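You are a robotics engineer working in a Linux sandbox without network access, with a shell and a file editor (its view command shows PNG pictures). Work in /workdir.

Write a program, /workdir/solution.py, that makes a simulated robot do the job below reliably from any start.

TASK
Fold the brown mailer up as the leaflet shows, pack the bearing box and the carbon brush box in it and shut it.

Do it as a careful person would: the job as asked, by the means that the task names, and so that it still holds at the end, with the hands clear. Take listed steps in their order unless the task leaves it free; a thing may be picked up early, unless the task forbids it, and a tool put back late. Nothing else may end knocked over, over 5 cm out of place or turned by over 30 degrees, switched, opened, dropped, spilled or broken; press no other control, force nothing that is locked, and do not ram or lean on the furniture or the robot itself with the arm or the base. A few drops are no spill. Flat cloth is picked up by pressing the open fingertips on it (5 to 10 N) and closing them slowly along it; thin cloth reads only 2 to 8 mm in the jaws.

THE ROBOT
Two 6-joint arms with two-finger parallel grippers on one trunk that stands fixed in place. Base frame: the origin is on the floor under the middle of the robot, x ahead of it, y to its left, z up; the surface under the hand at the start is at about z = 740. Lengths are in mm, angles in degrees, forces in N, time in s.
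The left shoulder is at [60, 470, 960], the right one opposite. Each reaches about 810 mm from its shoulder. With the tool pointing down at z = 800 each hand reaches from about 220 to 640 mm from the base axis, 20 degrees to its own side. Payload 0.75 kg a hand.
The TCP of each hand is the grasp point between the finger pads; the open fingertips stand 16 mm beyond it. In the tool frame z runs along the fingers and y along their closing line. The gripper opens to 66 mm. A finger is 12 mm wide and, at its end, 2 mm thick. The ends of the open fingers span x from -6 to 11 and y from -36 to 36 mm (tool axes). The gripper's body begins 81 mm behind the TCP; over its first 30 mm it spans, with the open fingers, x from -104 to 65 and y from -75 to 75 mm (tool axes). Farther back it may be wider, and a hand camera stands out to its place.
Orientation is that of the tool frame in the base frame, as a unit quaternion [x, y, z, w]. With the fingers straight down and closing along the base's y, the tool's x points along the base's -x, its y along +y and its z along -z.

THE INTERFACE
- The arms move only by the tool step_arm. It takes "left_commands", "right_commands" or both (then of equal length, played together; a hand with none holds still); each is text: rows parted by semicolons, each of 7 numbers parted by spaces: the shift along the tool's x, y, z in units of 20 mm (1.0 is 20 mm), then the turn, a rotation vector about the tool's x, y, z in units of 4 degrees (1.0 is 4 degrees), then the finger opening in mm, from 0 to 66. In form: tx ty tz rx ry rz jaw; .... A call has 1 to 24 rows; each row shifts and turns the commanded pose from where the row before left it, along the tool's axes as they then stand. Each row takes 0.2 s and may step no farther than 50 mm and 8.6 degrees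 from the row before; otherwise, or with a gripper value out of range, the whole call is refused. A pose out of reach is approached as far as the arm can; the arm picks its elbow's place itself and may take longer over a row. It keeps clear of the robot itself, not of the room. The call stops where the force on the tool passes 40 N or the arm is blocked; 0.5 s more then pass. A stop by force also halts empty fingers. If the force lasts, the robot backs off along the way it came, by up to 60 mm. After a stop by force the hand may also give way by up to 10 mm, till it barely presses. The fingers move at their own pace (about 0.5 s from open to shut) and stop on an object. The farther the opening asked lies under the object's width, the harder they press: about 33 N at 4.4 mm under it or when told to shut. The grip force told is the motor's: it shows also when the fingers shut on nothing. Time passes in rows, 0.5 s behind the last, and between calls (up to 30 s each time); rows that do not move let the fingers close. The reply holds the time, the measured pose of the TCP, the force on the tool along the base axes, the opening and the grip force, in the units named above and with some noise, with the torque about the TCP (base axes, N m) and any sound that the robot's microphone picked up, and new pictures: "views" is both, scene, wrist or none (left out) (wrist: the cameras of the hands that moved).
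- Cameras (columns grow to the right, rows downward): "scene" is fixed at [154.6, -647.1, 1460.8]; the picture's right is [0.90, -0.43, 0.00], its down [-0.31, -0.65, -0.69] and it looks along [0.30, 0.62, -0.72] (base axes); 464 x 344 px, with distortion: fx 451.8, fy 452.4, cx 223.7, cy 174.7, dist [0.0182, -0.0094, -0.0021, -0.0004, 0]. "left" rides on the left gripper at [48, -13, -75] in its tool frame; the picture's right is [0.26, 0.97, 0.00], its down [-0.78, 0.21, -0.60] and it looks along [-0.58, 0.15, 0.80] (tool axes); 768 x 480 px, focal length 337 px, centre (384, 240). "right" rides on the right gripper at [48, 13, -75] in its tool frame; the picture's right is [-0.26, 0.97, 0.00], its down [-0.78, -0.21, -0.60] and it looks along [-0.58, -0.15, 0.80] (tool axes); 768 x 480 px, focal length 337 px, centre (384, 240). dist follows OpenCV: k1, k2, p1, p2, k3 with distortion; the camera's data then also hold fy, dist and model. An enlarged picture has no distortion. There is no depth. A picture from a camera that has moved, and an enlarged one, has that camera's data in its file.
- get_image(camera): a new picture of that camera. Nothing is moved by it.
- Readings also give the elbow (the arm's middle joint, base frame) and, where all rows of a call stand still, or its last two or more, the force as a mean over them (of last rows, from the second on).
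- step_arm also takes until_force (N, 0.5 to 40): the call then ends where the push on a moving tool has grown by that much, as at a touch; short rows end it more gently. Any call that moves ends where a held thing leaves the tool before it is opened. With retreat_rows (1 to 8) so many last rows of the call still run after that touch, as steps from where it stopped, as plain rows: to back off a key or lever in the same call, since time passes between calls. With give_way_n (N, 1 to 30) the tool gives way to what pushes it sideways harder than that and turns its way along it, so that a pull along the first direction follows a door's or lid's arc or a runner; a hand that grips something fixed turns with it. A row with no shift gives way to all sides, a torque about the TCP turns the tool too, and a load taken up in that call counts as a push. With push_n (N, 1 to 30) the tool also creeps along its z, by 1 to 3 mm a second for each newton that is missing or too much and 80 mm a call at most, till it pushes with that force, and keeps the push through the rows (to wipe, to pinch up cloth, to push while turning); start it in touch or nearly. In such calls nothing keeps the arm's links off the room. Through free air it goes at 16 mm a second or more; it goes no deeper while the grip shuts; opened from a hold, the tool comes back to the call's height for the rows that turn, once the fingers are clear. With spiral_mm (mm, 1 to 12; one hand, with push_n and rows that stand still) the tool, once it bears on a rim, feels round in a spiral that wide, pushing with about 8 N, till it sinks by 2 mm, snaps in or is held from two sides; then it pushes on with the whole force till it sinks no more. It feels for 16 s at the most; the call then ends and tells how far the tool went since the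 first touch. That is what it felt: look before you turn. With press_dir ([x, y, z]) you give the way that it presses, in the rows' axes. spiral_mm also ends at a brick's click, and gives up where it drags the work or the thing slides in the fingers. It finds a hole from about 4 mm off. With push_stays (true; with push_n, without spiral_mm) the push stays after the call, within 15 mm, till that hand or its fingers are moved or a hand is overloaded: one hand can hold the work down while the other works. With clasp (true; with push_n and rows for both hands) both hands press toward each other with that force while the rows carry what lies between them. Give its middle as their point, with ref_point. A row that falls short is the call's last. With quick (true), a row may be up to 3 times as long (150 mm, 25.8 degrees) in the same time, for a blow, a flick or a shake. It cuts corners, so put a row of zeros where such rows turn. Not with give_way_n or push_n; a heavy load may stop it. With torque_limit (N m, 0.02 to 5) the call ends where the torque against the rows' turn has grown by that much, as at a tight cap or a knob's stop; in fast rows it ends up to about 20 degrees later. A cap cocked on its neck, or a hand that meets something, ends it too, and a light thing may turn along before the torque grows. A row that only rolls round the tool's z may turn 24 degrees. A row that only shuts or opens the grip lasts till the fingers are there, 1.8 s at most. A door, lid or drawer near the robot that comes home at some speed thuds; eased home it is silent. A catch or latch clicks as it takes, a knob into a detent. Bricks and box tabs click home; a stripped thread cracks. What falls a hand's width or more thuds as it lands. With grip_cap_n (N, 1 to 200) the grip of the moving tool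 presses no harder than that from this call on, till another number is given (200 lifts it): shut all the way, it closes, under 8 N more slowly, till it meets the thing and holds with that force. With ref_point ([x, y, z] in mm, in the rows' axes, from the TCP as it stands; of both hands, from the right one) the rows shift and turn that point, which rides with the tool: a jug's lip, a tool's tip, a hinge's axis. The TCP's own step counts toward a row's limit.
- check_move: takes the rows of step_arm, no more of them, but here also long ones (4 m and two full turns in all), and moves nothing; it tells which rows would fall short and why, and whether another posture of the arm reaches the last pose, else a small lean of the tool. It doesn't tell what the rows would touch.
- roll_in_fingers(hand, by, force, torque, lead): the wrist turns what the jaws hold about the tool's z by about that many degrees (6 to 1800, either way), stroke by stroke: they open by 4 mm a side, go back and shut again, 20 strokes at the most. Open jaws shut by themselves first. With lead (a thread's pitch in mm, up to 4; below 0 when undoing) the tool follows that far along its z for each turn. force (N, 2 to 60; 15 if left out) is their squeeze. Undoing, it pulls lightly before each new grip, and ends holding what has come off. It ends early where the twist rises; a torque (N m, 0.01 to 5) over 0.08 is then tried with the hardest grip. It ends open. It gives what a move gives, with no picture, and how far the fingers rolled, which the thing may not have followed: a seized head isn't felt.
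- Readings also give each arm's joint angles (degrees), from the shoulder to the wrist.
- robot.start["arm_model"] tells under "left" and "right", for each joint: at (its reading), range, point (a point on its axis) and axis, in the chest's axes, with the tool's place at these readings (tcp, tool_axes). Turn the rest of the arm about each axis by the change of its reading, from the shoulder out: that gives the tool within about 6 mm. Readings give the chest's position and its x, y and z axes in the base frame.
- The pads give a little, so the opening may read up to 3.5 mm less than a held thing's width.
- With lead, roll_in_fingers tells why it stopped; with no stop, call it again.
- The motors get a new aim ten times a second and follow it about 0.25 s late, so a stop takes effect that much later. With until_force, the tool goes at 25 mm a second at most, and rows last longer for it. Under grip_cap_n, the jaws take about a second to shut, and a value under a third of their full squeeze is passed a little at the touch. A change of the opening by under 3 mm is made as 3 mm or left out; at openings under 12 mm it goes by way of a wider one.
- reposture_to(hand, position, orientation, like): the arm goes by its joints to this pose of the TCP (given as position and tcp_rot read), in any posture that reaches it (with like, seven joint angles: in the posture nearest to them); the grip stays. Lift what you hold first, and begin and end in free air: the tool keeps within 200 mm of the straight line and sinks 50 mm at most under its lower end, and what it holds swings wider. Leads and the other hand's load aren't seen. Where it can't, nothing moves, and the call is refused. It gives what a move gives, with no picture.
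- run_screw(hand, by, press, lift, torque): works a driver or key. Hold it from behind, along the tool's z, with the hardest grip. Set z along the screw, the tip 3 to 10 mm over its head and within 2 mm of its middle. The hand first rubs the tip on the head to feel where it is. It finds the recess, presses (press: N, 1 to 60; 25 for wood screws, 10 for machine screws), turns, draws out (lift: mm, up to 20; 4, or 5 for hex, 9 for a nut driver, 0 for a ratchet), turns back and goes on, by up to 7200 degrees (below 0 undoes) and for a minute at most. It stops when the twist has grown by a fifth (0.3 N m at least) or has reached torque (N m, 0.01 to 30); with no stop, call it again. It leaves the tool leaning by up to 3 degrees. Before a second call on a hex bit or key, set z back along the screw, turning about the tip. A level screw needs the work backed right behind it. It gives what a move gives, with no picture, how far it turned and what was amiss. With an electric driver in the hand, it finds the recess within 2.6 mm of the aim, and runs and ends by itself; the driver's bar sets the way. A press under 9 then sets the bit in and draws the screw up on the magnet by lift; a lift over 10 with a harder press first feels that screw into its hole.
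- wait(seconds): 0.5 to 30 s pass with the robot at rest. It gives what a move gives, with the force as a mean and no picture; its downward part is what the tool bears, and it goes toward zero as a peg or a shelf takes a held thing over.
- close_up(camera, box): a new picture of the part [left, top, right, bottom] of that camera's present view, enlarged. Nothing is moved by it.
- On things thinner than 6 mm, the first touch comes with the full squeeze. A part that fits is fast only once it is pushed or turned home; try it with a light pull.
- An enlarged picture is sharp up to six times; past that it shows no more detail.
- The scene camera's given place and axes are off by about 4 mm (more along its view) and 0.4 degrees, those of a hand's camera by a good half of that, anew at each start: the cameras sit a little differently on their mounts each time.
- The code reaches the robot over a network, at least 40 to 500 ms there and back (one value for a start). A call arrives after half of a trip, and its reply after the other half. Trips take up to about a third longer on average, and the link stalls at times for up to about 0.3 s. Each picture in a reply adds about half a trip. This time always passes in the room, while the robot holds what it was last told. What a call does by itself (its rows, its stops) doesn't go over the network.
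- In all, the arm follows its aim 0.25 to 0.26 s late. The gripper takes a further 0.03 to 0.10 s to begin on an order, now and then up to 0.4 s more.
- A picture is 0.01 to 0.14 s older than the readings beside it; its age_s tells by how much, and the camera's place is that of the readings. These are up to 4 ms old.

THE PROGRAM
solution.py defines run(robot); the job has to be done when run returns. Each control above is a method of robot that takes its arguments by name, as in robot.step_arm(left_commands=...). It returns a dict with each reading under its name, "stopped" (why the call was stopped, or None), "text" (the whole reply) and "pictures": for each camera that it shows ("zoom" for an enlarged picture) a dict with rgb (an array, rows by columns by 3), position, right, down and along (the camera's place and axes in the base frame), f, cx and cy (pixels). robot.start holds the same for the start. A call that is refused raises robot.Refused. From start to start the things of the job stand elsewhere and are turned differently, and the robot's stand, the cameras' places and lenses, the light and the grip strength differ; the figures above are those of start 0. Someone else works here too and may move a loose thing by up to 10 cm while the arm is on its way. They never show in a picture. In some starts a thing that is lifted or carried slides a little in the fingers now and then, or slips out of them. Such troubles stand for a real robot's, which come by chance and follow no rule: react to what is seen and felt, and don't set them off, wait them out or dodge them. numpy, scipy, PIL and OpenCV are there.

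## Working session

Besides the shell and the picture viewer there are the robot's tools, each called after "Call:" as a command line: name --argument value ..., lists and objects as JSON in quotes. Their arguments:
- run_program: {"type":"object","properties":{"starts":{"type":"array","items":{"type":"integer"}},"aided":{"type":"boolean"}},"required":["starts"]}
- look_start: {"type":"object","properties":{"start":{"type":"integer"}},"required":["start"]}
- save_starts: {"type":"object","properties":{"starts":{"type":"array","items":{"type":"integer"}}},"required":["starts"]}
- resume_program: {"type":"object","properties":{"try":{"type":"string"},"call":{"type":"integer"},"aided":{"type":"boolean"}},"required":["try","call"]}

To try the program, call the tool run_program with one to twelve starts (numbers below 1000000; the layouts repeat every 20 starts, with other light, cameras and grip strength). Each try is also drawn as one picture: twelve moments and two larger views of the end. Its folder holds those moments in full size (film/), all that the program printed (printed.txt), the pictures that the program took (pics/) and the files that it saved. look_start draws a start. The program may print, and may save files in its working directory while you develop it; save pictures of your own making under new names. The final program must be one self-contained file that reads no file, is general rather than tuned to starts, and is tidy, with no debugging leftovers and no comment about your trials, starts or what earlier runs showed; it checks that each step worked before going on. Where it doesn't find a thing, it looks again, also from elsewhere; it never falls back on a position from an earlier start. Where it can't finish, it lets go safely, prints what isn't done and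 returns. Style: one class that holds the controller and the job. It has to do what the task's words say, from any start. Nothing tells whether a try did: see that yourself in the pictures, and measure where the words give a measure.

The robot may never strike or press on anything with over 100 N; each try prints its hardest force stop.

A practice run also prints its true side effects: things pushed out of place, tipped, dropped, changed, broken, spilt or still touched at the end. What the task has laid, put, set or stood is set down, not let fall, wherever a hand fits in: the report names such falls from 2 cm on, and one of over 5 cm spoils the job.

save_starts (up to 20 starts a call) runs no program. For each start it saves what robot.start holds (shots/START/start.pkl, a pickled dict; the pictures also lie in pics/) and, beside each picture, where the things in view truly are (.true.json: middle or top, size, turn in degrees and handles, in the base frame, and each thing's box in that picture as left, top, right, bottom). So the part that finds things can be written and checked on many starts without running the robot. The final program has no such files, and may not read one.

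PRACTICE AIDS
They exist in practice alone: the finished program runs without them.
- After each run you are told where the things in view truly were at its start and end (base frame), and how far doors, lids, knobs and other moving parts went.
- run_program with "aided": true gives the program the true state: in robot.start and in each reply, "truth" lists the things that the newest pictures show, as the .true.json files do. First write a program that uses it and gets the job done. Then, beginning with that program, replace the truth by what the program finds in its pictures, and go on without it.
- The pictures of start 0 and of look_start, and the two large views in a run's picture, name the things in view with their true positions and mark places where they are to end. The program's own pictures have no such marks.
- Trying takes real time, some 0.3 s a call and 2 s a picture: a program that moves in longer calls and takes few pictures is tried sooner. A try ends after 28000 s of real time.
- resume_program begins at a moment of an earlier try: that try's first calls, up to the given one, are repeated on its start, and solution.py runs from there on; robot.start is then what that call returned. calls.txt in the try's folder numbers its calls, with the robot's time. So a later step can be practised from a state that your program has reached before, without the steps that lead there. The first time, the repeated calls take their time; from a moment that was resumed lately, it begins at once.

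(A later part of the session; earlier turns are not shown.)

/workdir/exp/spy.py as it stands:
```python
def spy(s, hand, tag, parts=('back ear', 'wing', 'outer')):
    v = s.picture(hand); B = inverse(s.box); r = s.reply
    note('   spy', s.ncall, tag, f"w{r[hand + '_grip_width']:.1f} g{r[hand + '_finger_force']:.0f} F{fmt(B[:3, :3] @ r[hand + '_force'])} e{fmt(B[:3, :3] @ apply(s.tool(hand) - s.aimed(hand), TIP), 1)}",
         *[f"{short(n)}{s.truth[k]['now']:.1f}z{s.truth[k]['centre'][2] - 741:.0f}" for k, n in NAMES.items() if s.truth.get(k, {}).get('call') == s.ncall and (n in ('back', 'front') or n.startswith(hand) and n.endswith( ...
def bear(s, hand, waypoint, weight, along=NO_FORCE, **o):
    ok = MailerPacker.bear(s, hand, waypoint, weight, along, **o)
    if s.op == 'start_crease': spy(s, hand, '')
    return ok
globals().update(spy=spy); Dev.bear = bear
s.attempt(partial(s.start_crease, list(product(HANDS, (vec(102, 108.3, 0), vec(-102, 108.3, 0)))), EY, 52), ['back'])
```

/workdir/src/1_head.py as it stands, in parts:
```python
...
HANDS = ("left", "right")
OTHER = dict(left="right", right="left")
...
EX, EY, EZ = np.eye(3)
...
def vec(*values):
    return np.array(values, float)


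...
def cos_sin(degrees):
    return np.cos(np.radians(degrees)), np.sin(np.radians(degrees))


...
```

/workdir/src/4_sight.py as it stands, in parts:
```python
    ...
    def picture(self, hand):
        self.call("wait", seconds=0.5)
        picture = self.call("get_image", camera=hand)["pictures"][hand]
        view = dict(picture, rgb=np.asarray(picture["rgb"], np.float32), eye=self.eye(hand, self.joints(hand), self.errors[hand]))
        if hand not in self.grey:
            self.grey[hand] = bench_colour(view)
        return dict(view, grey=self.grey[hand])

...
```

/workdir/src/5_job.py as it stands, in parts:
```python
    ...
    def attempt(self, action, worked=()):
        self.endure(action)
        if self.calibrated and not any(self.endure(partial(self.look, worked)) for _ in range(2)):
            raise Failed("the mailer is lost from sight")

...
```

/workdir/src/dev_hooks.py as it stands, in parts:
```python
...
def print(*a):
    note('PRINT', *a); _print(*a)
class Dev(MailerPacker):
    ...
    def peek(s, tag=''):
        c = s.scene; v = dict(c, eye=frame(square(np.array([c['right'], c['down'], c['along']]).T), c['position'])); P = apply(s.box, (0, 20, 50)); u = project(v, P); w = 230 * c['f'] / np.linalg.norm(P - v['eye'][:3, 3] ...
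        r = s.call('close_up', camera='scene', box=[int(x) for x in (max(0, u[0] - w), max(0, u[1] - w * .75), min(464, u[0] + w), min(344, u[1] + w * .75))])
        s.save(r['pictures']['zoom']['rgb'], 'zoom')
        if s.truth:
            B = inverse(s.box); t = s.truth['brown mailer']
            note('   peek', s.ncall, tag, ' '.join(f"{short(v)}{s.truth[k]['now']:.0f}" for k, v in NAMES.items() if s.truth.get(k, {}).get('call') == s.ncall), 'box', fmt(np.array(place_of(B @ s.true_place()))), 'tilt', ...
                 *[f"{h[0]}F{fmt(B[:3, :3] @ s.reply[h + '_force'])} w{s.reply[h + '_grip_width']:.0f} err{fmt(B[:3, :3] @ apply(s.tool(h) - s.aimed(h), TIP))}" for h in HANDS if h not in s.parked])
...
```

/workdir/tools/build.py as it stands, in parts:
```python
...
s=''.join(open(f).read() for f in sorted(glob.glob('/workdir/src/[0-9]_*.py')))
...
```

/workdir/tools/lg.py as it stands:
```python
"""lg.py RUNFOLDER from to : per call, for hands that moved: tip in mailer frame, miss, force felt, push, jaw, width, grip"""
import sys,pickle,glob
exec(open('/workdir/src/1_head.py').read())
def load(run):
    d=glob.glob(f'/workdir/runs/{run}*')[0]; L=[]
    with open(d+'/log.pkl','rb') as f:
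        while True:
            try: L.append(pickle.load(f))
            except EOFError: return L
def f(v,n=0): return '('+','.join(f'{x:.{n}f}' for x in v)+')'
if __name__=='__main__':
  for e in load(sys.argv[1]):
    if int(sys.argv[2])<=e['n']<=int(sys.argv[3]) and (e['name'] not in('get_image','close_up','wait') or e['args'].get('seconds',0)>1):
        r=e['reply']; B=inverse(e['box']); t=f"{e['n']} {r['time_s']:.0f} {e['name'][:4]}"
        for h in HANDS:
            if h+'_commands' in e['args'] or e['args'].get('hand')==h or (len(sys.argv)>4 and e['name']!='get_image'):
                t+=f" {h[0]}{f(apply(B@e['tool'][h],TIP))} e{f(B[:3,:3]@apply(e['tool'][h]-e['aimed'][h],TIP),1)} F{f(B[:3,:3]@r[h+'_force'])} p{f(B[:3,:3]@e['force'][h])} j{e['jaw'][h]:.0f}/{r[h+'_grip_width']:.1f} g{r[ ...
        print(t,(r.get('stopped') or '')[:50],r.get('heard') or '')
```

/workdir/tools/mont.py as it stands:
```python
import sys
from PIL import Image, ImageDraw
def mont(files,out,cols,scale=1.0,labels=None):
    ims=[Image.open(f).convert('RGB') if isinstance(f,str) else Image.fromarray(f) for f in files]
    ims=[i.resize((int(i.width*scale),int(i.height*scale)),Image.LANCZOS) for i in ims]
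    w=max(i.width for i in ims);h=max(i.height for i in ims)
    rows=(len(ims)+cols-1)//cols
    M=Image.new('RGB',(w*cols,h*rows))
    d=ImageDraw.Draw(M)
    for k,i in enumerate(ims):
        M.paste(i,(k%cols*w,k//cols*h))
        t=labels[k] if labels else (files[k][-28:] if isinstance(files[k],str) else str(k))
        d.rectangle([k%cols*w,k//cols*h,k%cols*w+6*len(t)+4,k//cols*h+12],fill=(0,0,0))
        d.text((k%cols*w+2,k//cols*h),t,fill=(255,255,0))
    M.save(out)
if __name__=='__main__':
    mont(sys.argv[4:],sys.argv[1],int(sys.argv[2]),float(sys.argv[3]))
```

View /workdir/view/m.png

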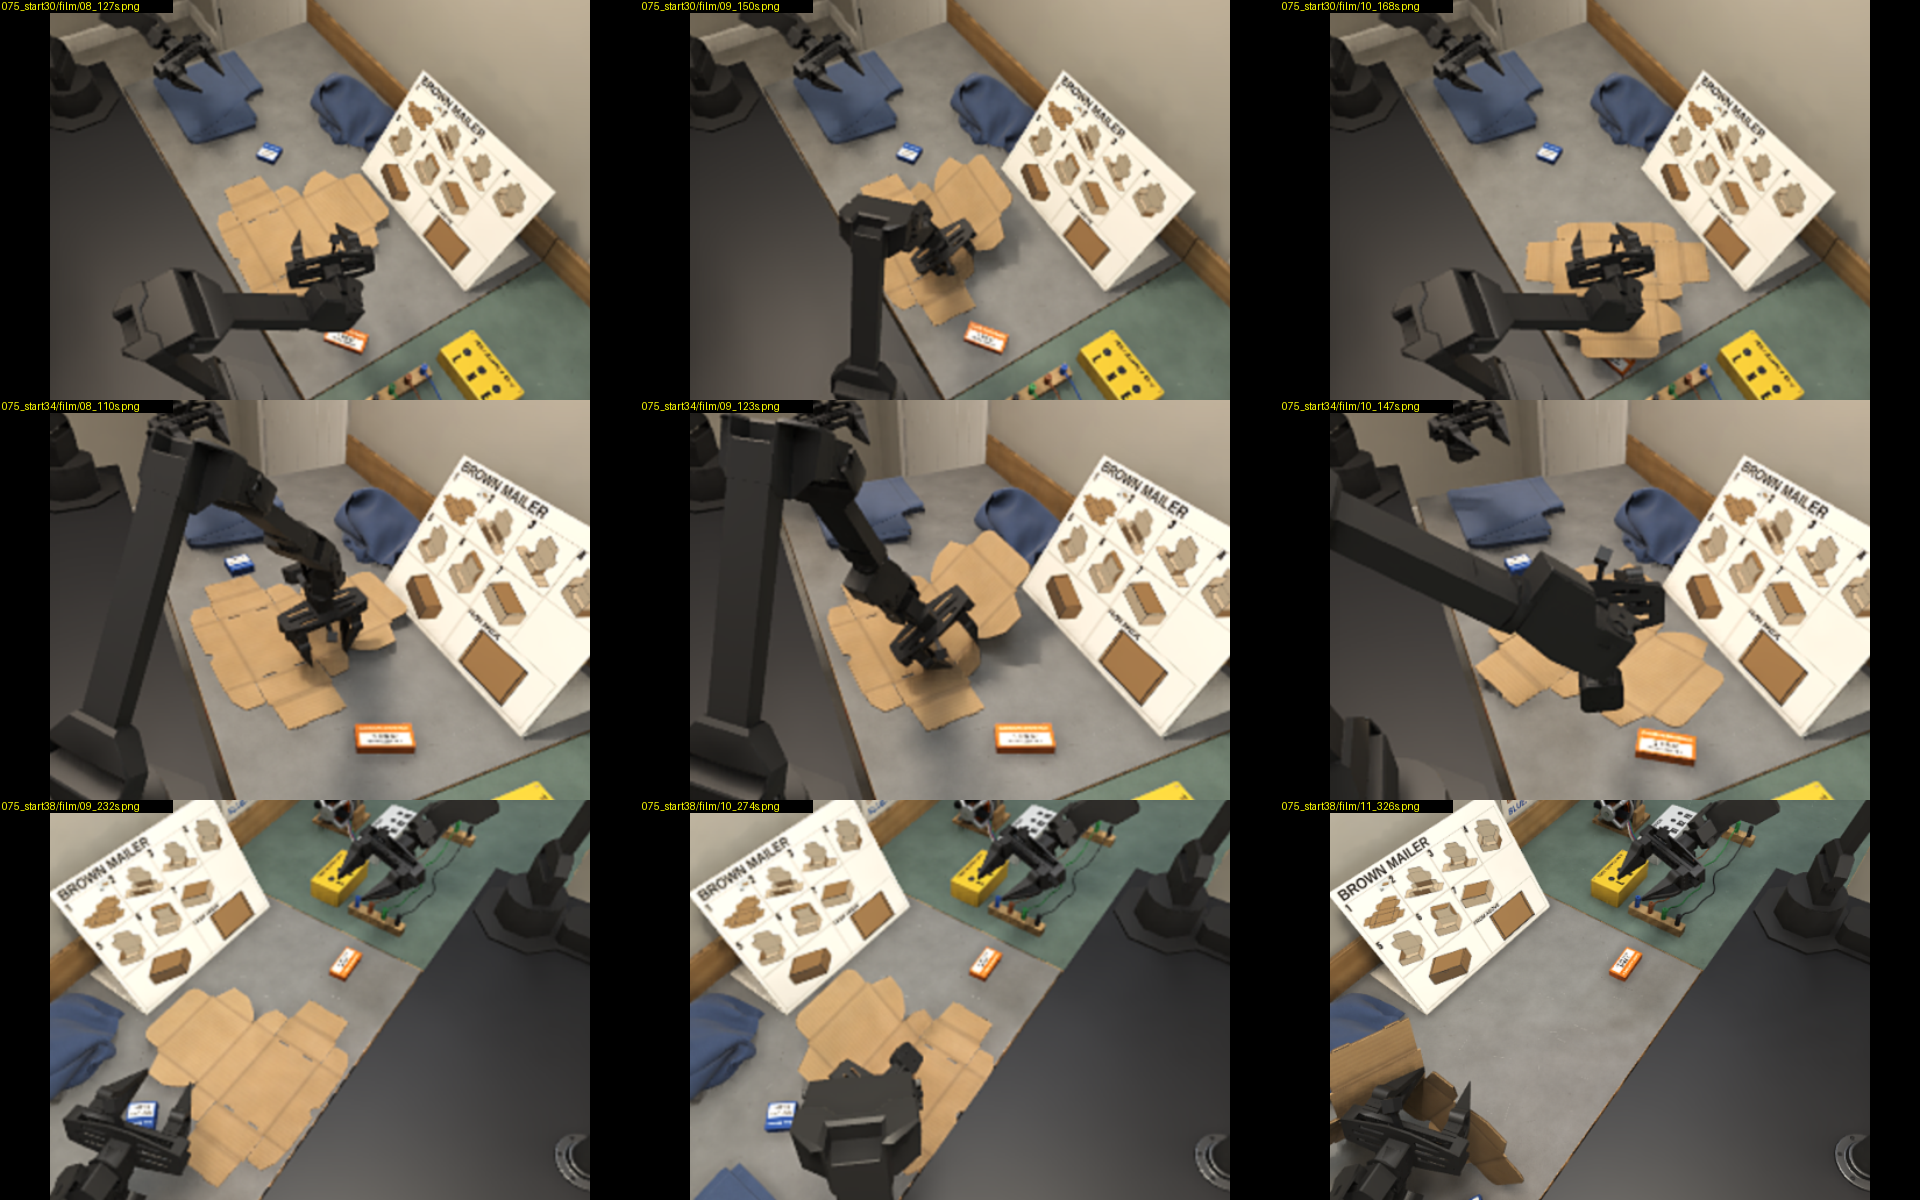

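```bash
cd /workdir; cat exp/crease.py; cat tools/build.py; cat tools/creases.py
```

```text
exec(open('/workdir/exp/spy.py').read().split('def bear')[0])
def trial(self, sites, out, length, squeeze=12, weight=27, drag=4, tilt=0, last=23, dx=0, span=64, watch=True):
    def pose(hand, edge, facing, angle, shift=0, up=0, push=0):
        c, s = cos_sin(angle)
        along, rise = span - length + length * c, length * s - BOARD
        z = turn(np.cross(out, EZ) * np.degrees(np.arctan2(rise, along))) @ turn(EY * tilt) @ -EZ
        x = turn(np.cross(out, EZ) * np.degrees(np.arctan2(rise, along))) @ turn(EY * tilt) @ (facing * np.cross(out, EZ))
        return self.at(hand, edge + dx * EX + (shift - span) * out + (BOARD + up - min(0, length * s) + 5 * abs(cos_sin(tilt)[1])) * EZ, z, x, np.hypot(along, rise), -out, -push * EZ)
    def course(*way): return [pose(*way, 0, 5, 110)] + [pose(*way, angle) for angle in range(0, 55, 9)]
    way = self.best_way([(*site, facing) for site in sites for facing in (1, -1)], course)
    hand, roll = way[0], partial(pose, *way)
    inward = -self.box[:3, :3] @ (out * (SIDE[hand], 1, 1))
    self.travel(hand, course(*way))
    self.move(hand, [roll(-2, 5, 40), roll(-2, 5, 6)], grip_cap_n=squeeze)
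    self.settle(hand)
    self.move(hand, [roll(-2, 5, 0, 4), roll(-2, -5, 0, 4), roll(-2, -3, 0, 4)], 2)
    self.bear(hand, roll(1, -3), weight)
    play = 0; text = ''
    for angle in range(2, last, 4):
        T, jaw, _ = roll(angle, -3)
        held = self.bear(hand, (T, jaw - play - 4.5), weight, drag * inward, stay=2 * (angle < 4), gripping=True)
        play = jaw - self.grip(hand); r = self.reply
        text += f" {angle}:w{r[hand + '_grip_width']:.1f}g{r[hand + '_finger_force']:.0f}F{(self.box[:3, :3].T @ r[hand + '_force'])[1]:.0f},{r[hand + '_force'][2]:.0f}"
        if not held or play > 7: break
    self.picture(hand)
    note(f'  sq{squeeze} N{weight} D{drag} tilt{tilt} dx{dx}:', text, *[f"{short(n)}{s.truth[k]['now']:.1f}" for k, n in NAMES.items() if s.truth.get(k, {}).get('call') == s.ncall and (n in ('back', 'front') or n.startswith(hand) and n.endswith('ear'))])
    here = self.aimed(hand), min(66, self.reply[hand + "_grip_width"] + 4), -14 * EZ
    self.move(hand, [here], stay=1, grip_cap_n=200)
    self.move(hand, [above(here, 8)], 5)
    self.move(hand, [roll(angle, 0, 40)], 15)
    self.move(hand, [roll(angle / 2, 0, 110)], 15)
globals().update(trial=trial)
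for kw in VARIANTS: s.attempt(partial(trial, s, list(product(HANDS, (vec(102, 108.3, 0), vec(-102, 108.3, 0)))), EY, 52, **kw), ['back'])
"""build.py [dev [resume state pkl] [first stage] [last stage]] -> solution.py"""
import sys,glob
s=''.join(open(f).read() for f in sorted(glob.glob('/workdir/src/[0-9]_*.py')))
if len(sys.argv)>1 and sys.argv[1]=='dev':
    s+='\n\nOPT=%r\n'%dict(a.split('=',1) for a in sys.argv[2:])+open('/workdir/src/dev_hooks.py').read()
open('/workdir/solution.py','w').write(s); compile(s,'solution.py','exec'); print(len(s.split('\n')),'lines')
"""creases.py RUN [names]: one line for each start_crease"""
import sys,re; A=sys.argv[1:]; sys.argv=['x']
exec(open('/workdir/tools/lg.py').read().split("if __name__")[0])
for d in sorted(glob.glob(f'/workdir/runs/{A[0]}*')):
    L=load(d.split('/')[-1]); txt=open(d+'/dev.txt').read()
    for m in re.finditer(r'\[(\d+)\] start_crease (\w+) try(\d)(.*?)look (\d+)[^\n]*\) (.*?)\n',txt,re.S):
        if len(A)>1 and m[2] not in A[1:]: continue
        E=[e for e in L if int(m[1])<e['n']<int(m[5]) and e['name']=='step_arm']
        h='left' if 'left_commands' in E[0]['args'] else 'right'
        P=[e for e in E if e['force'][h][2]<-15 and e['force'][h][:2].any()]
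        if not P: continue
        B=inverse(P[0]['box']); seat=[e for e in E if abs(e['force'][h][2]+4)<.1][0]
        er=lambda e:B[:3,:3]@apply(e['tool'][h]-e['aimed'][h],TIP)
        ro=lambda e:(B[:3,:3]@turn_of(e['tool'][h][:3,:3]@e['aimed'][h][:3,:3].T))
        print(d[-2:].strip('t'),m[2],m[3],h[0],'x',f((B@P[0]['tool'][h])[:3,0]),'q4',int(P[0]['goal'][h][3]),'seat',f(er(seat),1),'n',len(P),'w',' '.join(f"{e['reply'][h+'_grip_width']:.1f}" for e in P[:6]),'g',f"{P[0]['reply'][h+'_finger_force']:.0f}",'Fz',' '.join(f"{e['reply'][h+'_force'][2]:.0f}" for e in P[:5]),'e',f(er(P[min(2,len(P)-1)])),f(ro(P[min(2,len(P)-1)]),1),m[6][:9])
```

```bash
cd /workdir; cat > exp/exit.py <<'EOF'
old=type(s).move
st=dict(on=False)
def move(self,hand,w,*a,**k):
    if k.get('grip_cap_n')==200 and self.op=='start_crease' and not st['on']:
        st['on']=True; self.peek('before exit'); self.picture(OTHER[hand])
    r=old(self,hand,w,*a,**k)
    if st['on'] and st.setdefault('n',0)<4:
        st['n']+=1; self.peek('exit'); self.picture(hand)
    return r
type(s).move=move
s.attempt(partial(s.start_crease, list(product(HANDS, (vec(102, 108.3, 0), vec(-102, 108.3, 0)))), EY, 52), ['back'])
EOF
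python3 tools/build.py dev resume=075_start34/74 "do=exec(open('/workdir/exp/exit.py').read(),dict(globals(),s=s))"
```

```text
1503 lines
```

Call:
resume_program --try "075_start34" --call 74 --aided true

```text
start 34: the program ran to its end; ended at 149 s after 51 calls; force stops 0; side effects: none; picture: runs/083_start34/film.png
truly, at the start (base frame, mm): brown mailer middle [346.0, -102.0, 741.0], turned -85.0 degrees; bearing box middle [364.0, 146.0, 749.0], turned -176.0 degrees; brown mailer inside top [350.0, -102.0, 743.0], turned -85.0 degrees; carbon brush box middle [430.0, -388.0, 748.0], turned -22.0 degrees; brown mailer left outer wall middle [335.0, 18.0, 741.0], turned to -0.0 degrees (shut 90.0, open 0.0); brown mailer left wall top middle [332.0, 49.0, 741.0], turned to 0.0 degrees (shut 90.0, open 0.0); brown mailer left back ear middle [418.0, 19.0, 741.0], turned to 0.0 degrees (shut 90.0, open 0.0); brown mailer left inner wall middle [329.0, 79.0, 741.0], turned to 0.0 degrees (shut 90.0, open 0.0); brown mailer left front ear middle [253.0, 4.0, 741.0], turned to -0.0 degrees (shut 90.0, open 0.0); brown mailer back wall middle [430.0, -95.0, 741.0], turned to -0.0 degrees (shut 90.0, open 0.0); brown mailer left lid wing middle [504.0, 15.0, 741.0], turned to 0.0 degrees (shut 90.0, open 0.0); brown mailer front wall middle [263.0, -110.0, 741.0], turned to 0.0 degrees (shut 90.0, open 0.0); brown mailer lid middle [512.0, -87.0, 741.0], turned to -0.0 degrees (shut 90.0, open 0.0); brown mailer right inner wall middle [363.0, -284.0, 741.0], turned to 0.0 degrees (shut 90.0, open 0.0); brown plug middle [386.0, -568.0, 770.0], turned -90.0 degrees; blue plug middle [424.0, -568.0, 770.0], turned -90.0 degrees
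truly, at the end (base frame, mm): brown mailer middle [329.0, -106.0, 742.0], turned -86.0 degrees; bearing box middle [364.0, 146.0, 749.0], turned -176.0 degrees; brown mailer inside top [333.0, -106.0, 743.0], turned -86.0 degrees; carbon brush box middle [430.0, -388.0, 748.0], turned -22.0 degrees; brown mailer right inner wall middle [341.0, -288.0, 742.0], turned to 0.0 degrees (shut 90.0, open 0.0); brown mailer right wall top middle [339.0, -258.0, 742.0], turned to 0.2 degrees (shut 90.0, open 0.0); brown mailer right outer wall middle [337.0, -227.0, 742.0], turned to 0.0 degrees (shut 90.0, open 0.0); brown mailer right back ear middle [419.0, -215.0, 748.0], turned to 1.1 degrees (shut 90.0, open 0.0); brown mailer left inner wall middle [318.0, 76.0, 742.0], turned to -0.0 degrees (shut 90.0, open 0.0); brown mailer right front ear middle [254.0, -226.0, 742.0], turned to 1.2 degrees (shut 90.0, open 0.0); brown mailer left wall top middle [320.0, 45.0, 742.0], turned to -0.0 degrees (shut 90.0, open 0.0); brown mailer right lid wing middle [500.0, -197.0, 767.0], turned to 0.0 degrees (shut 90.0, open 0.0); brown mailer left outer wall middle [322.0, 15.0, 742.0], turned to 0.0 degrees (shut 90.0, open 0.0); brown mailer left back ear middle [404.0, 14.0, 748.0], turned to 0.0 degrees (shut 90.0, open 0.0); brown mailer left lid wing middle [487.0, 6.0, 767.0], turned to 0.0 degrees (shut 90.0, open 0.0); brown mailer left front ear middle [239.0, 3.0, 742.0], turned to 0.0 degrees (shut 90.0, open 0.0)
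truly, parts that move: brown mailer left outer wall turns from 90 (shut) to 0 (open) degrees: -0 at the start, -0 to -0 on the way, 0 at the end; brown mailer left wall top turns from 90 (shut) to 0 (open) degrees: 0 at the start, 0 to 0 on the way, -0 at the end; brown mailer left back ear turns from 90 (shut) to 0 (open) degrees: 0 at the start, 0 to 0 on the way, 0 at the end; brown mailer left inner wall turns from 90 (shut) to 0 (open) degrees: 0 at the start, 0 to 0 on the way, -0 at the end; brown mailer left front ear turns from 90 (shut) to 0 (open) degrees: -0 at the start, -0 to -0 on the way, 0 at the end; brown mailer back wall turns from 90 (shut) to 0 (open) degrees: -0 at the start, -0 to 42.7 on the way, 13.5 at the end; brown mailer left lid wing turns from 90 (shut) to 0 (open) degrees: 0 at the start, 0 to 0 on the way, 0 at the end; brown mailer front wall turns from 90 (shut) to 0 (open) degrees: 0 at the start, 0 to 0.1 on the way, 0.1 at the end
```

```bash
cd /workdir; cat runs/083_start34/dev.txt | cut -c1-200; python3 tools/lg.py 083_start34 85 125; ls runs/083_start34/my | grep jpg | tr '\n' ' '; python3 tools/mont.py view/m.png 4 0.6 $(ls runs/083_start34/my/*.jpg | sed -n 4,13p)
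```

```text
[78] start_crease B try0
   100  stopped in row 3 (right hand): the held thing left the tool; the commanded pose is now the measured one
   peek 101 before exit F0 B13 L-0 T-0 lbe0 lw0 rfe1 rbe1 ro0 rt0 ri0 rw0 box (2,-15,-1) tilt 1 rF(1,0,6) w52 err(0,0,0)
   peek 105 exit F0 B14 L-0 T-0 lbe0 lw0 rfe1 rbe1 ro0 rt0 ri0 rw0 box (2,-15,-1) tilt 0 rF(-5,7,18) w54 err(0,-0,0)
   peek 109 exit F0 B14 L-0 T-0 lbe0 lw0 rfe1 rbe1 ro0 rt0 ri0 rw0 box (3,-17,-1) tilt 0 rF(-1,0,-3) w57 err(1,-0,-3)
   peek 113 exit F0 B14 L-0 T-0 lbe0 lw0 rfe1 rbe1 ro0 rt0 ri0 rw0 box (3,-17,-1) tilt 0 rF(0,1,-3) w57 err(2,-1,-4)
   peek 117 exit F0 B14 L-0 T-0 lbe0 lw0 rfe1 rbe1 ro0 rt0 ri0 rw0 box (3,-17,-1) tilt 0 rF(2,-3,-0) w62 err(1,-1,-6)
  look 125 t148 (326,-107,-86) off(-0.6,0.4,-0.6) B13/?
cpu 1 time 148.3 calls 125
85 105 step r(103,74,2) e(0.7,1.6,-0.1) F(-4,6,1) p(0,0,-4) j64/65.9 g0  
86 106 step r(103,72,2) e(0.9,-1.2,-0.1) F(4,-4,4) p(0,0,-4) j64/65.7 g0  
87 107 step r(103,72,1) e(0.6,-0.9,-0.9) F(-2,6,21) p(0,0,-20) j64/65.7 g0  
88 108 step r(103,72,1) e(0.8,-1.7,-0.9) F(-3,11,27) p(-0,-4,-23) j54/64.9 g16  
89 110 step r(103,70,3) e(1.3,-3.4,-0.7) F(-4,11,17) p(-0,-4,-24) j59/64.7 g16  
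90 111 step r(104,69,5) e(1.7,-3.7,-0.7) F(-4,12,19) p(-0,-4,-29) j58/64.5 g15  
91 112 step r(104,68,7) e(2.0,-4.2,-0.9) F(-4,11,24) p(-0,-4,-34) j58/64.3 g16  
92 114 step r(104,67,9) e(2.0,-4.5,-0.6) F(-4,13,24) p(-0,-4,-36) j58/63.8 g16  
93 116 step r(104,67,11) e(2.2,-4.5,-0.5) F(-6,12,25) p(-0,-4,-38) j57/63.4 g16  
94 118 step r(104,66,12) e(2.3,-4.6,-0.4) F(-4,11,25) p(-0,-4,-38) j57/63.0 g16  
95 119 step r(104,65,14) e(2.3,-4.8,-0.3) F(-4,10,29) p(-0,-4,-38) j56/62.4 g16  
96 121 step r(104,65,16) e(2.5,-4.2,-0.4) F(-4,11,25) p(-0,-4,-37) j56/60.9 g12  
97 122 step r(105,64,17) e(2.8,-3.8,-0.7) F(-4,11,25) p(-0,-4,-38) j55/58.8 g10  
98 124 step r(105,63,18) e(2.8,-4.0,-0.7) F(-2,12,26) p(-0,-4,-38) j55/58.4 g8  
99 125 step r(105,60,20) e(3.1,-4.9,-0.6) F(-4,11,23) p(-0,-4,-38) j54/56.7 g8  
100 127 step r(105,62,20) e(3.1,-1.5,-1.4) F(1,0,6) p(-0,-4,-38) j53/52.5 g0 stopped in row 3 (right hand): the held thing left 
104 130 step r(105,62,20) e(0.4,-0.1,0.2) F(-5,7,18) p(0,0,-14) j56/54.0 g0  
108 133 step r(106,62,25) e(1.4,-0.4,-2.7) F(-1,0,-3) p(0,0,0) j56/56.7 g0  
112 136 step r(104,66,57) e(2.5,-1.2,-4.1) F(0,1,-3) p(0,0,0) j58/56.7 g0  
116 139 step r(103,73,117) e(1.3,-1.3,-5.8) F(2,-3,-0) p(0,0,0) j62/61.7 g0  
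120 144 repo r(193,-18,266) e(-0.1,-0.4,-0.0) F(0,4,-0) p(0,0,0) j62/61.7 g0  
121 146 step r(194,-18,266) e(0.0,-0.5,-0.0) F(-0,-0,1) p(0,0,0) j66/65.7 g0  
0076_left.jpg 0078_right.jpg 0083_left.jpg 0101_zoom.jpg 0103_left.jpg 0105_zoom.jpg 0107_right.jpg 0109_zoom.jpg 0111_right.jpg 0113_zoom.jpg 0115_right.jpg 0117_zoom.jpg 0119_right.jpg 0123_left.jpg 0125_right.jpg 
```

View /workdir/view/m.png

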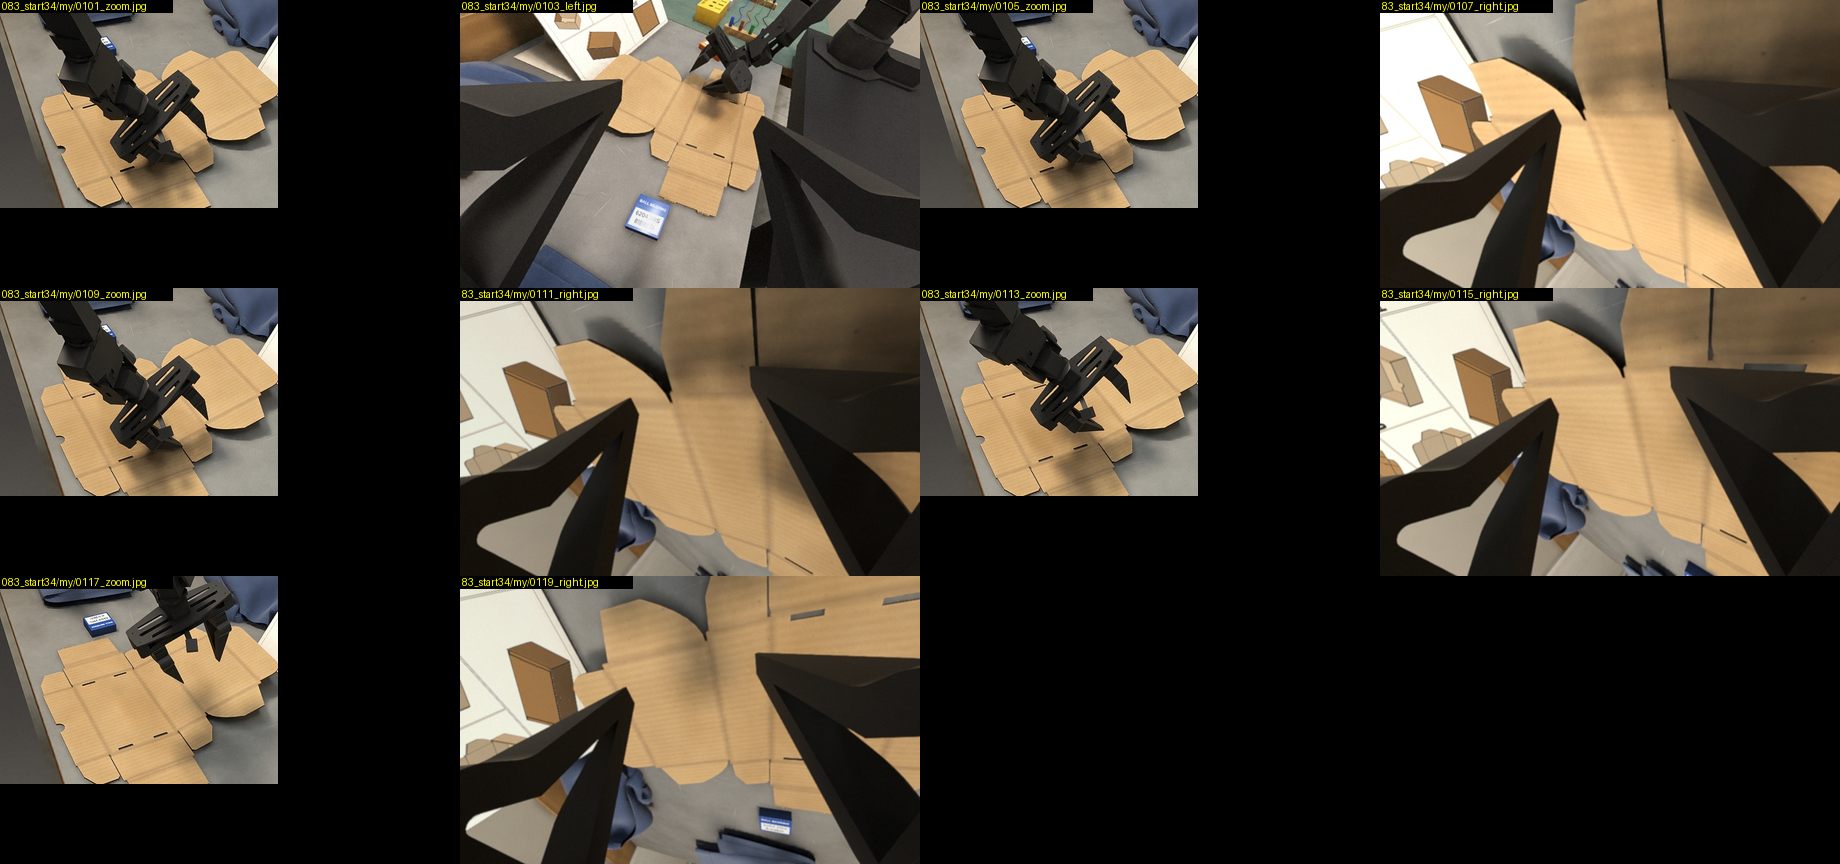

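```bash
cd /workdir; cat > tools/slips.py <<'EOF'
"""slips.py RUN [names]: slip of the top tip per 4 degree step of each start_crease"""
import sys,re; A=sys.argv[1:]; sys.argv=['x']
exec(open('/workdir/tools/lg.py').read().split("if __name__")[0])
for d in sorted(glob.glob(f'/workdir/runs/{A[0]}*')):
    L=load(d.split('/')[-1]); txt=open(d+'/dev.txt').read()
    for m in re.finditer(r'\[(\d+)\] start_crease (\w+) try(\d)(.*?)look (\d+)[^\n]*\) (.*?)\n',txt,re.S):
        if len(A)>1 and m[2] not in A[1:]: continue
        E=[e for e in L if int(m[1])<e['n']<int(m[5]) and e['name']=='step_arm']
        h='left' if 'left_commands' in E[0]['args'] else 'right'
        P=[e for e in E if e['force'][h][2]<-15 and e['force'][h][:2].any()]
        if not P: continue
        ln={'B':52,'F':55}.get(m[2],56); span=lambda a:np.hypot(64-ln+ln*cos_sin(a)[0],ln*cos_sin(a)[1]-3)
        w=[e['reply'][h+'_grip_width'] for e in P]; play=span(2)-w[0]
        print(d[-2:].strip('t'),m[2],m[3],f'p{play:.0f}',f"g{P[0]['reply'][h+'_finger_force']:.0f},{P[min(3,len(P)-1)]['reply'][h+'_finger_force']:.0f}",''.join('x' if P[i]['reply'][h+'_finger_force']<1.5 else '%X'%int(np.clip(round(span(2+4*i)-w[i]-play),0,15)) for i in range(len(P))),m[6][:9],end=' | ')
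    print()
EOF
python3 tools/slips.py 075; python3 tools/slips.py 070
```

```text
1 B 0 p-1 g17,16 000001333244x B10/? | 1 B 1 p-0 g16,10 022333333345x B22/? | 1 li 0 p3 g8,7 00000000000122 li14/18 | 1 li 1 p2 g9,9 0001112345567x li33/35 | 1 ri 0 p3 g9,8 00000000000012 ri18/18 | 1 F 0 p3 g16,14 0012221333x F9/? | 1 F 1 p5 g13,12 02233223433444 F28/? | 
30 B 0 p-1 g16,17 00000000244x B9/9 | 
31 B 0 p-1 g16,12 0000x B-0/? | 31 B 1 p-0 g16,12 0000x B-0/? | 31 B 2 p-1 g11,11 00000000011345 B13/? | 
32 B 0 p-1 g16,18 000000000133x B12/? | 32 B 1 p-0 g16,12 012333333334x B22/? | 32 li 0 p5 g9,8 00000000000111 li16/17 | 32 ri 0 p4 g9,8 0000000000001x ri14/14 | 32 ri 1 p5 g8,6 0000000012454 ri26/27 | 32 F 0 p-0 g16,14 0012111x F5/? | 32 F 1 p2 g16,11 01222444444555 F22/? | 
33 B 0 p-1 g15,16 0000000233345x B12/? | 33 B 1 p-1 g16,14 012222223334x B18/? | 33 li 0 p4 g7,6 00000000000x li6/10 | 33 li 1 p4 g8,6 00000000012234 li25/27 | 33 ri 0 p3 g9,8 00000000000013 ri19/20 | 33 F 0 p1 g16,15 00000333244x F15/? | 

35 B 0 p-1 g16,12 0000x B0/? | 35 B 1 p-0 g16,11 00000x B1/? | 35 B 2 p-1 g13,11 00000000000355 B15/? | 35 li 0 p4 g8,7 00000000222211 li20/19 | 35 ri 0 p3 g8,7 00000000022222 ri19/19 | 35 F 0 p1 g18,12 00004333333x F14/? | 
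36 B 0 p-1 g16,16 000000122244x B12/? | 36 B 1 p-0 g16,12 0112222333445x B24/? | 36 li 0 p3 g10,7 00000000000222 li13/19 | 36 li 1 p3 g8,8 000112444566x li30/33 | 36 ri 0 p3 g9,8 0000000000000x ri16/17 | 36 F 0 p2 g16,16 00000x F2/? | 36 F 1 p6 g13,13 00012224332321 F20/? | 
37 B 0 p-1 g16,15 00000001232x B10/? | 37 B 1 p-1 g17,13 011222233344x B21/? | 37 li 0 p2 g6,10 000000000022x li9/11 | 37 li 1 p2 g9,6 000000001345x li22/26 | 37 ri 0 p2 g9,7 0000000001x ri6/6 | 37 ri 1 p3 g8,6 00000110133333 ri24/24 | 37 F 0 p4 g16,13 0001x F1/? | 37 F 1 p2 g16,11 00013332333x F13/? | 
38 B 0 p-1 g16,13 0000x B0/? | 38 B 1 p-0 g15,0 000x B0/? | 38 B 2 p1 g12,11 0000000000x B9/? | 
39 B 0 p-1 g16,13 0000x B0/? | 39 B 1 p-1 g16,13 0000x B0/? | 39 B 2 p-1 g12,11 000000000012x B12/? | 39 B 3 p4 g14,11 0000011112338 B22/? | 39 li 0 p2 g7,7 00000000001444 li14/17 | 39 li 1 p3 g7,8 000111124445x li31/32 | 39 ri 0 p3 g7,7 00000000000233 ri17/18 | 39 F 0 p0 g16,13 0000x F-0/? | 39 F 1 p4 g14,13 0000x F0/? | 39 F 2 p2 g11,11 000000x F4/? | 39 F 3 p5 g12,14 00000655444332 F20/? | 
8 B 0 p-1 g16,16 000000001333x B12/? | 8 B 1 p-1 g17,15 0222222223347x B22/? | 8 li 0 p3 g9,7 000000000011x li8/13 | 8 li 1 p1 g9,6 0000111244466x li26/29 | 8 ri 0 p3 g5,9 00000000001222 ri20/20 | 8 F 0 p3 g17,10 0033223333x F10/? | 8 F 1 p6 g13,10 01133333554443 F28/? | 
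0 B 0 p1 g13,11 00000000x B4/? | 0 B 1 p-1 g10,10 00000000369 B11/? | 0 B 2 p-1 g10,10 0001111258 B16/? | 0 li 0 p-1 g6,9 0000000000112x li18/20 | 0 ri 0 p-0 g6,9 00000000000123 ri24/22 | 0 F 0 p3 g5,10 00000000x F8/? | 0 F 1 p2 g9,10 0000000247 F17/? | 
1 B 0 p-1 g10,10 0000x B-0/? | 1 B 1 p3 g6,9 00000x B-0/? | 1 B 2 p2 g8,9 0000x B-0/? | 1 B 3 p-0 g10,10 00000x B-0/? | 1 B 4 p-1 g10,10 00000x B-0/? | 1 B 5 p0 g10,10 000000002479 B10/? | 1 B 6 p2 g7,9 0000000025 B12/? | 1 B 7 p4 g7,10 000000024 B16/? | 1 li 0 p-1 g8,6 00000000000122 li21/22 | 1 ri 0 p-0 g5,8 00000000001233 ri21/20 | 1 F 0 p1 g13,12 000000000x F8/? | 1 F 1 p2 g8,10 000001245 F14/? | 
2 B 0 p-1 g10,12 000000000123x B12/12 | 2 B 1 p-1 g10,12 0000011123469 B21/21 | 2 li 0 p-0 g8,7 00000000000123 li21/22 | 2 ri 0 p-1 g7,6 00000000000112 ROCKED ri | 2 F 0 p1 g12,9 0000000x F6/? | 2 F 1 p2 g6,13 000000001236 F18/? | 
3 B 0 p-1 g10,13 000000000001x B15/? | 3 li 0 p-0 g5,7 0000000000012x li17/20 | 3 ri 0 p3 g3,7 00000000000000 ri18/20 | 3 F 0 p3 g0,0 x F1/? | 3 F 1 p4 g1,1 x F1/? | 3 F 2 p5 g0,0 x F0/? | 3 F 3 p5 g0,0 x F0/? | 3 F 4 p3 g0,0 x F1/? | 3 F 5 p4 g0,0 x F1/? | 3 F 6 p3 g4,13 00000000012x F13/? | 
4 B 0 p-1 g10,14 0000x B0/? | 4 B 1 p-1 g11,10 0000x B1/? | 4 B 2 p-1 g10,10 0000x B1/? | 4 B 3 p1 g10,12 000000x B2/? | 4 B 4 p1 g9,12 0000000000239 B15/? | 4 li 0 p-1 g6,9 00000000001123 li21/22 | 4 ri 0 p0 g9,8 00000000001013 ri22/21 | 4 F 0 p-1 g9,9 00000000x F10/? | 4 F 1 p2 g9,10 000011135 F19/? | 

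6 B 0 p-1 g12,11 000000000000x B13/14 | 6 B 1 p-0 g10,8 0000111112225B B25/26 | 6 li 0 p-0 g7,8 0000000000026 li12/18 | 6 li 1 p3 g0,0 x li13/18 | 6 li 2 p4 g0,0 x li12/18 | 6 li 3 p5 g0,0 x li14/18 | 6 li 4 p3 g5,8 0000112345 li22/24 | 6 ri 0 p-0 g8,7 00000000000226 ri22/22 | 6 F 0 p1 g6,9 0000000x F6/? | 6 F 1 p1 g6,9 000000001127 F20/? | 
7 B 0 p-1 g10,10 00000000000026 B16/? | 7 li 0 p1 g8,6 00000000000012 li20/22 | 7 ri 0 p0 g5,8 0000000000111x ri21/22 | 7 F 0 p3 g5,10 000000000x F10/? | 7 F 1 p4 g2,10 0000001223 F21/? | 
8 B 0 p-1 g10,10 0000x B0/? | 8 B 1 p1 g10,12 00000x B0/? | 8 B 2 p-1 g10,10 0000x B-0/? | 8 B 3 p1 g9,12 0000x B-1/? | 8 B 4 p0 g14,11 00000x B-0/? | 8 B 5 p-1 g10,10 0000x B-0/? | 8 B 6 p-1 g10,12 01000x B0/? | 8 B 7 p-1 g10,9 00000000036A B10/? | 
9 B 0 p-1 g10,10 00000000000000 B15/16 | 9 li 0 p-0 g10,7 00000000000112 li23/22 | 9 ri 0 p-0 g9,7 00000000000012 ri23/21 | 9 F 0 p2 g9,10 00000000x F9/? | 9 F 1 p4 g1,1 x F10/? | 9 F 2 p3 g0,0 x F11/? | 9 F 3 p4 g2,9 0000000024 F19/? | 
```

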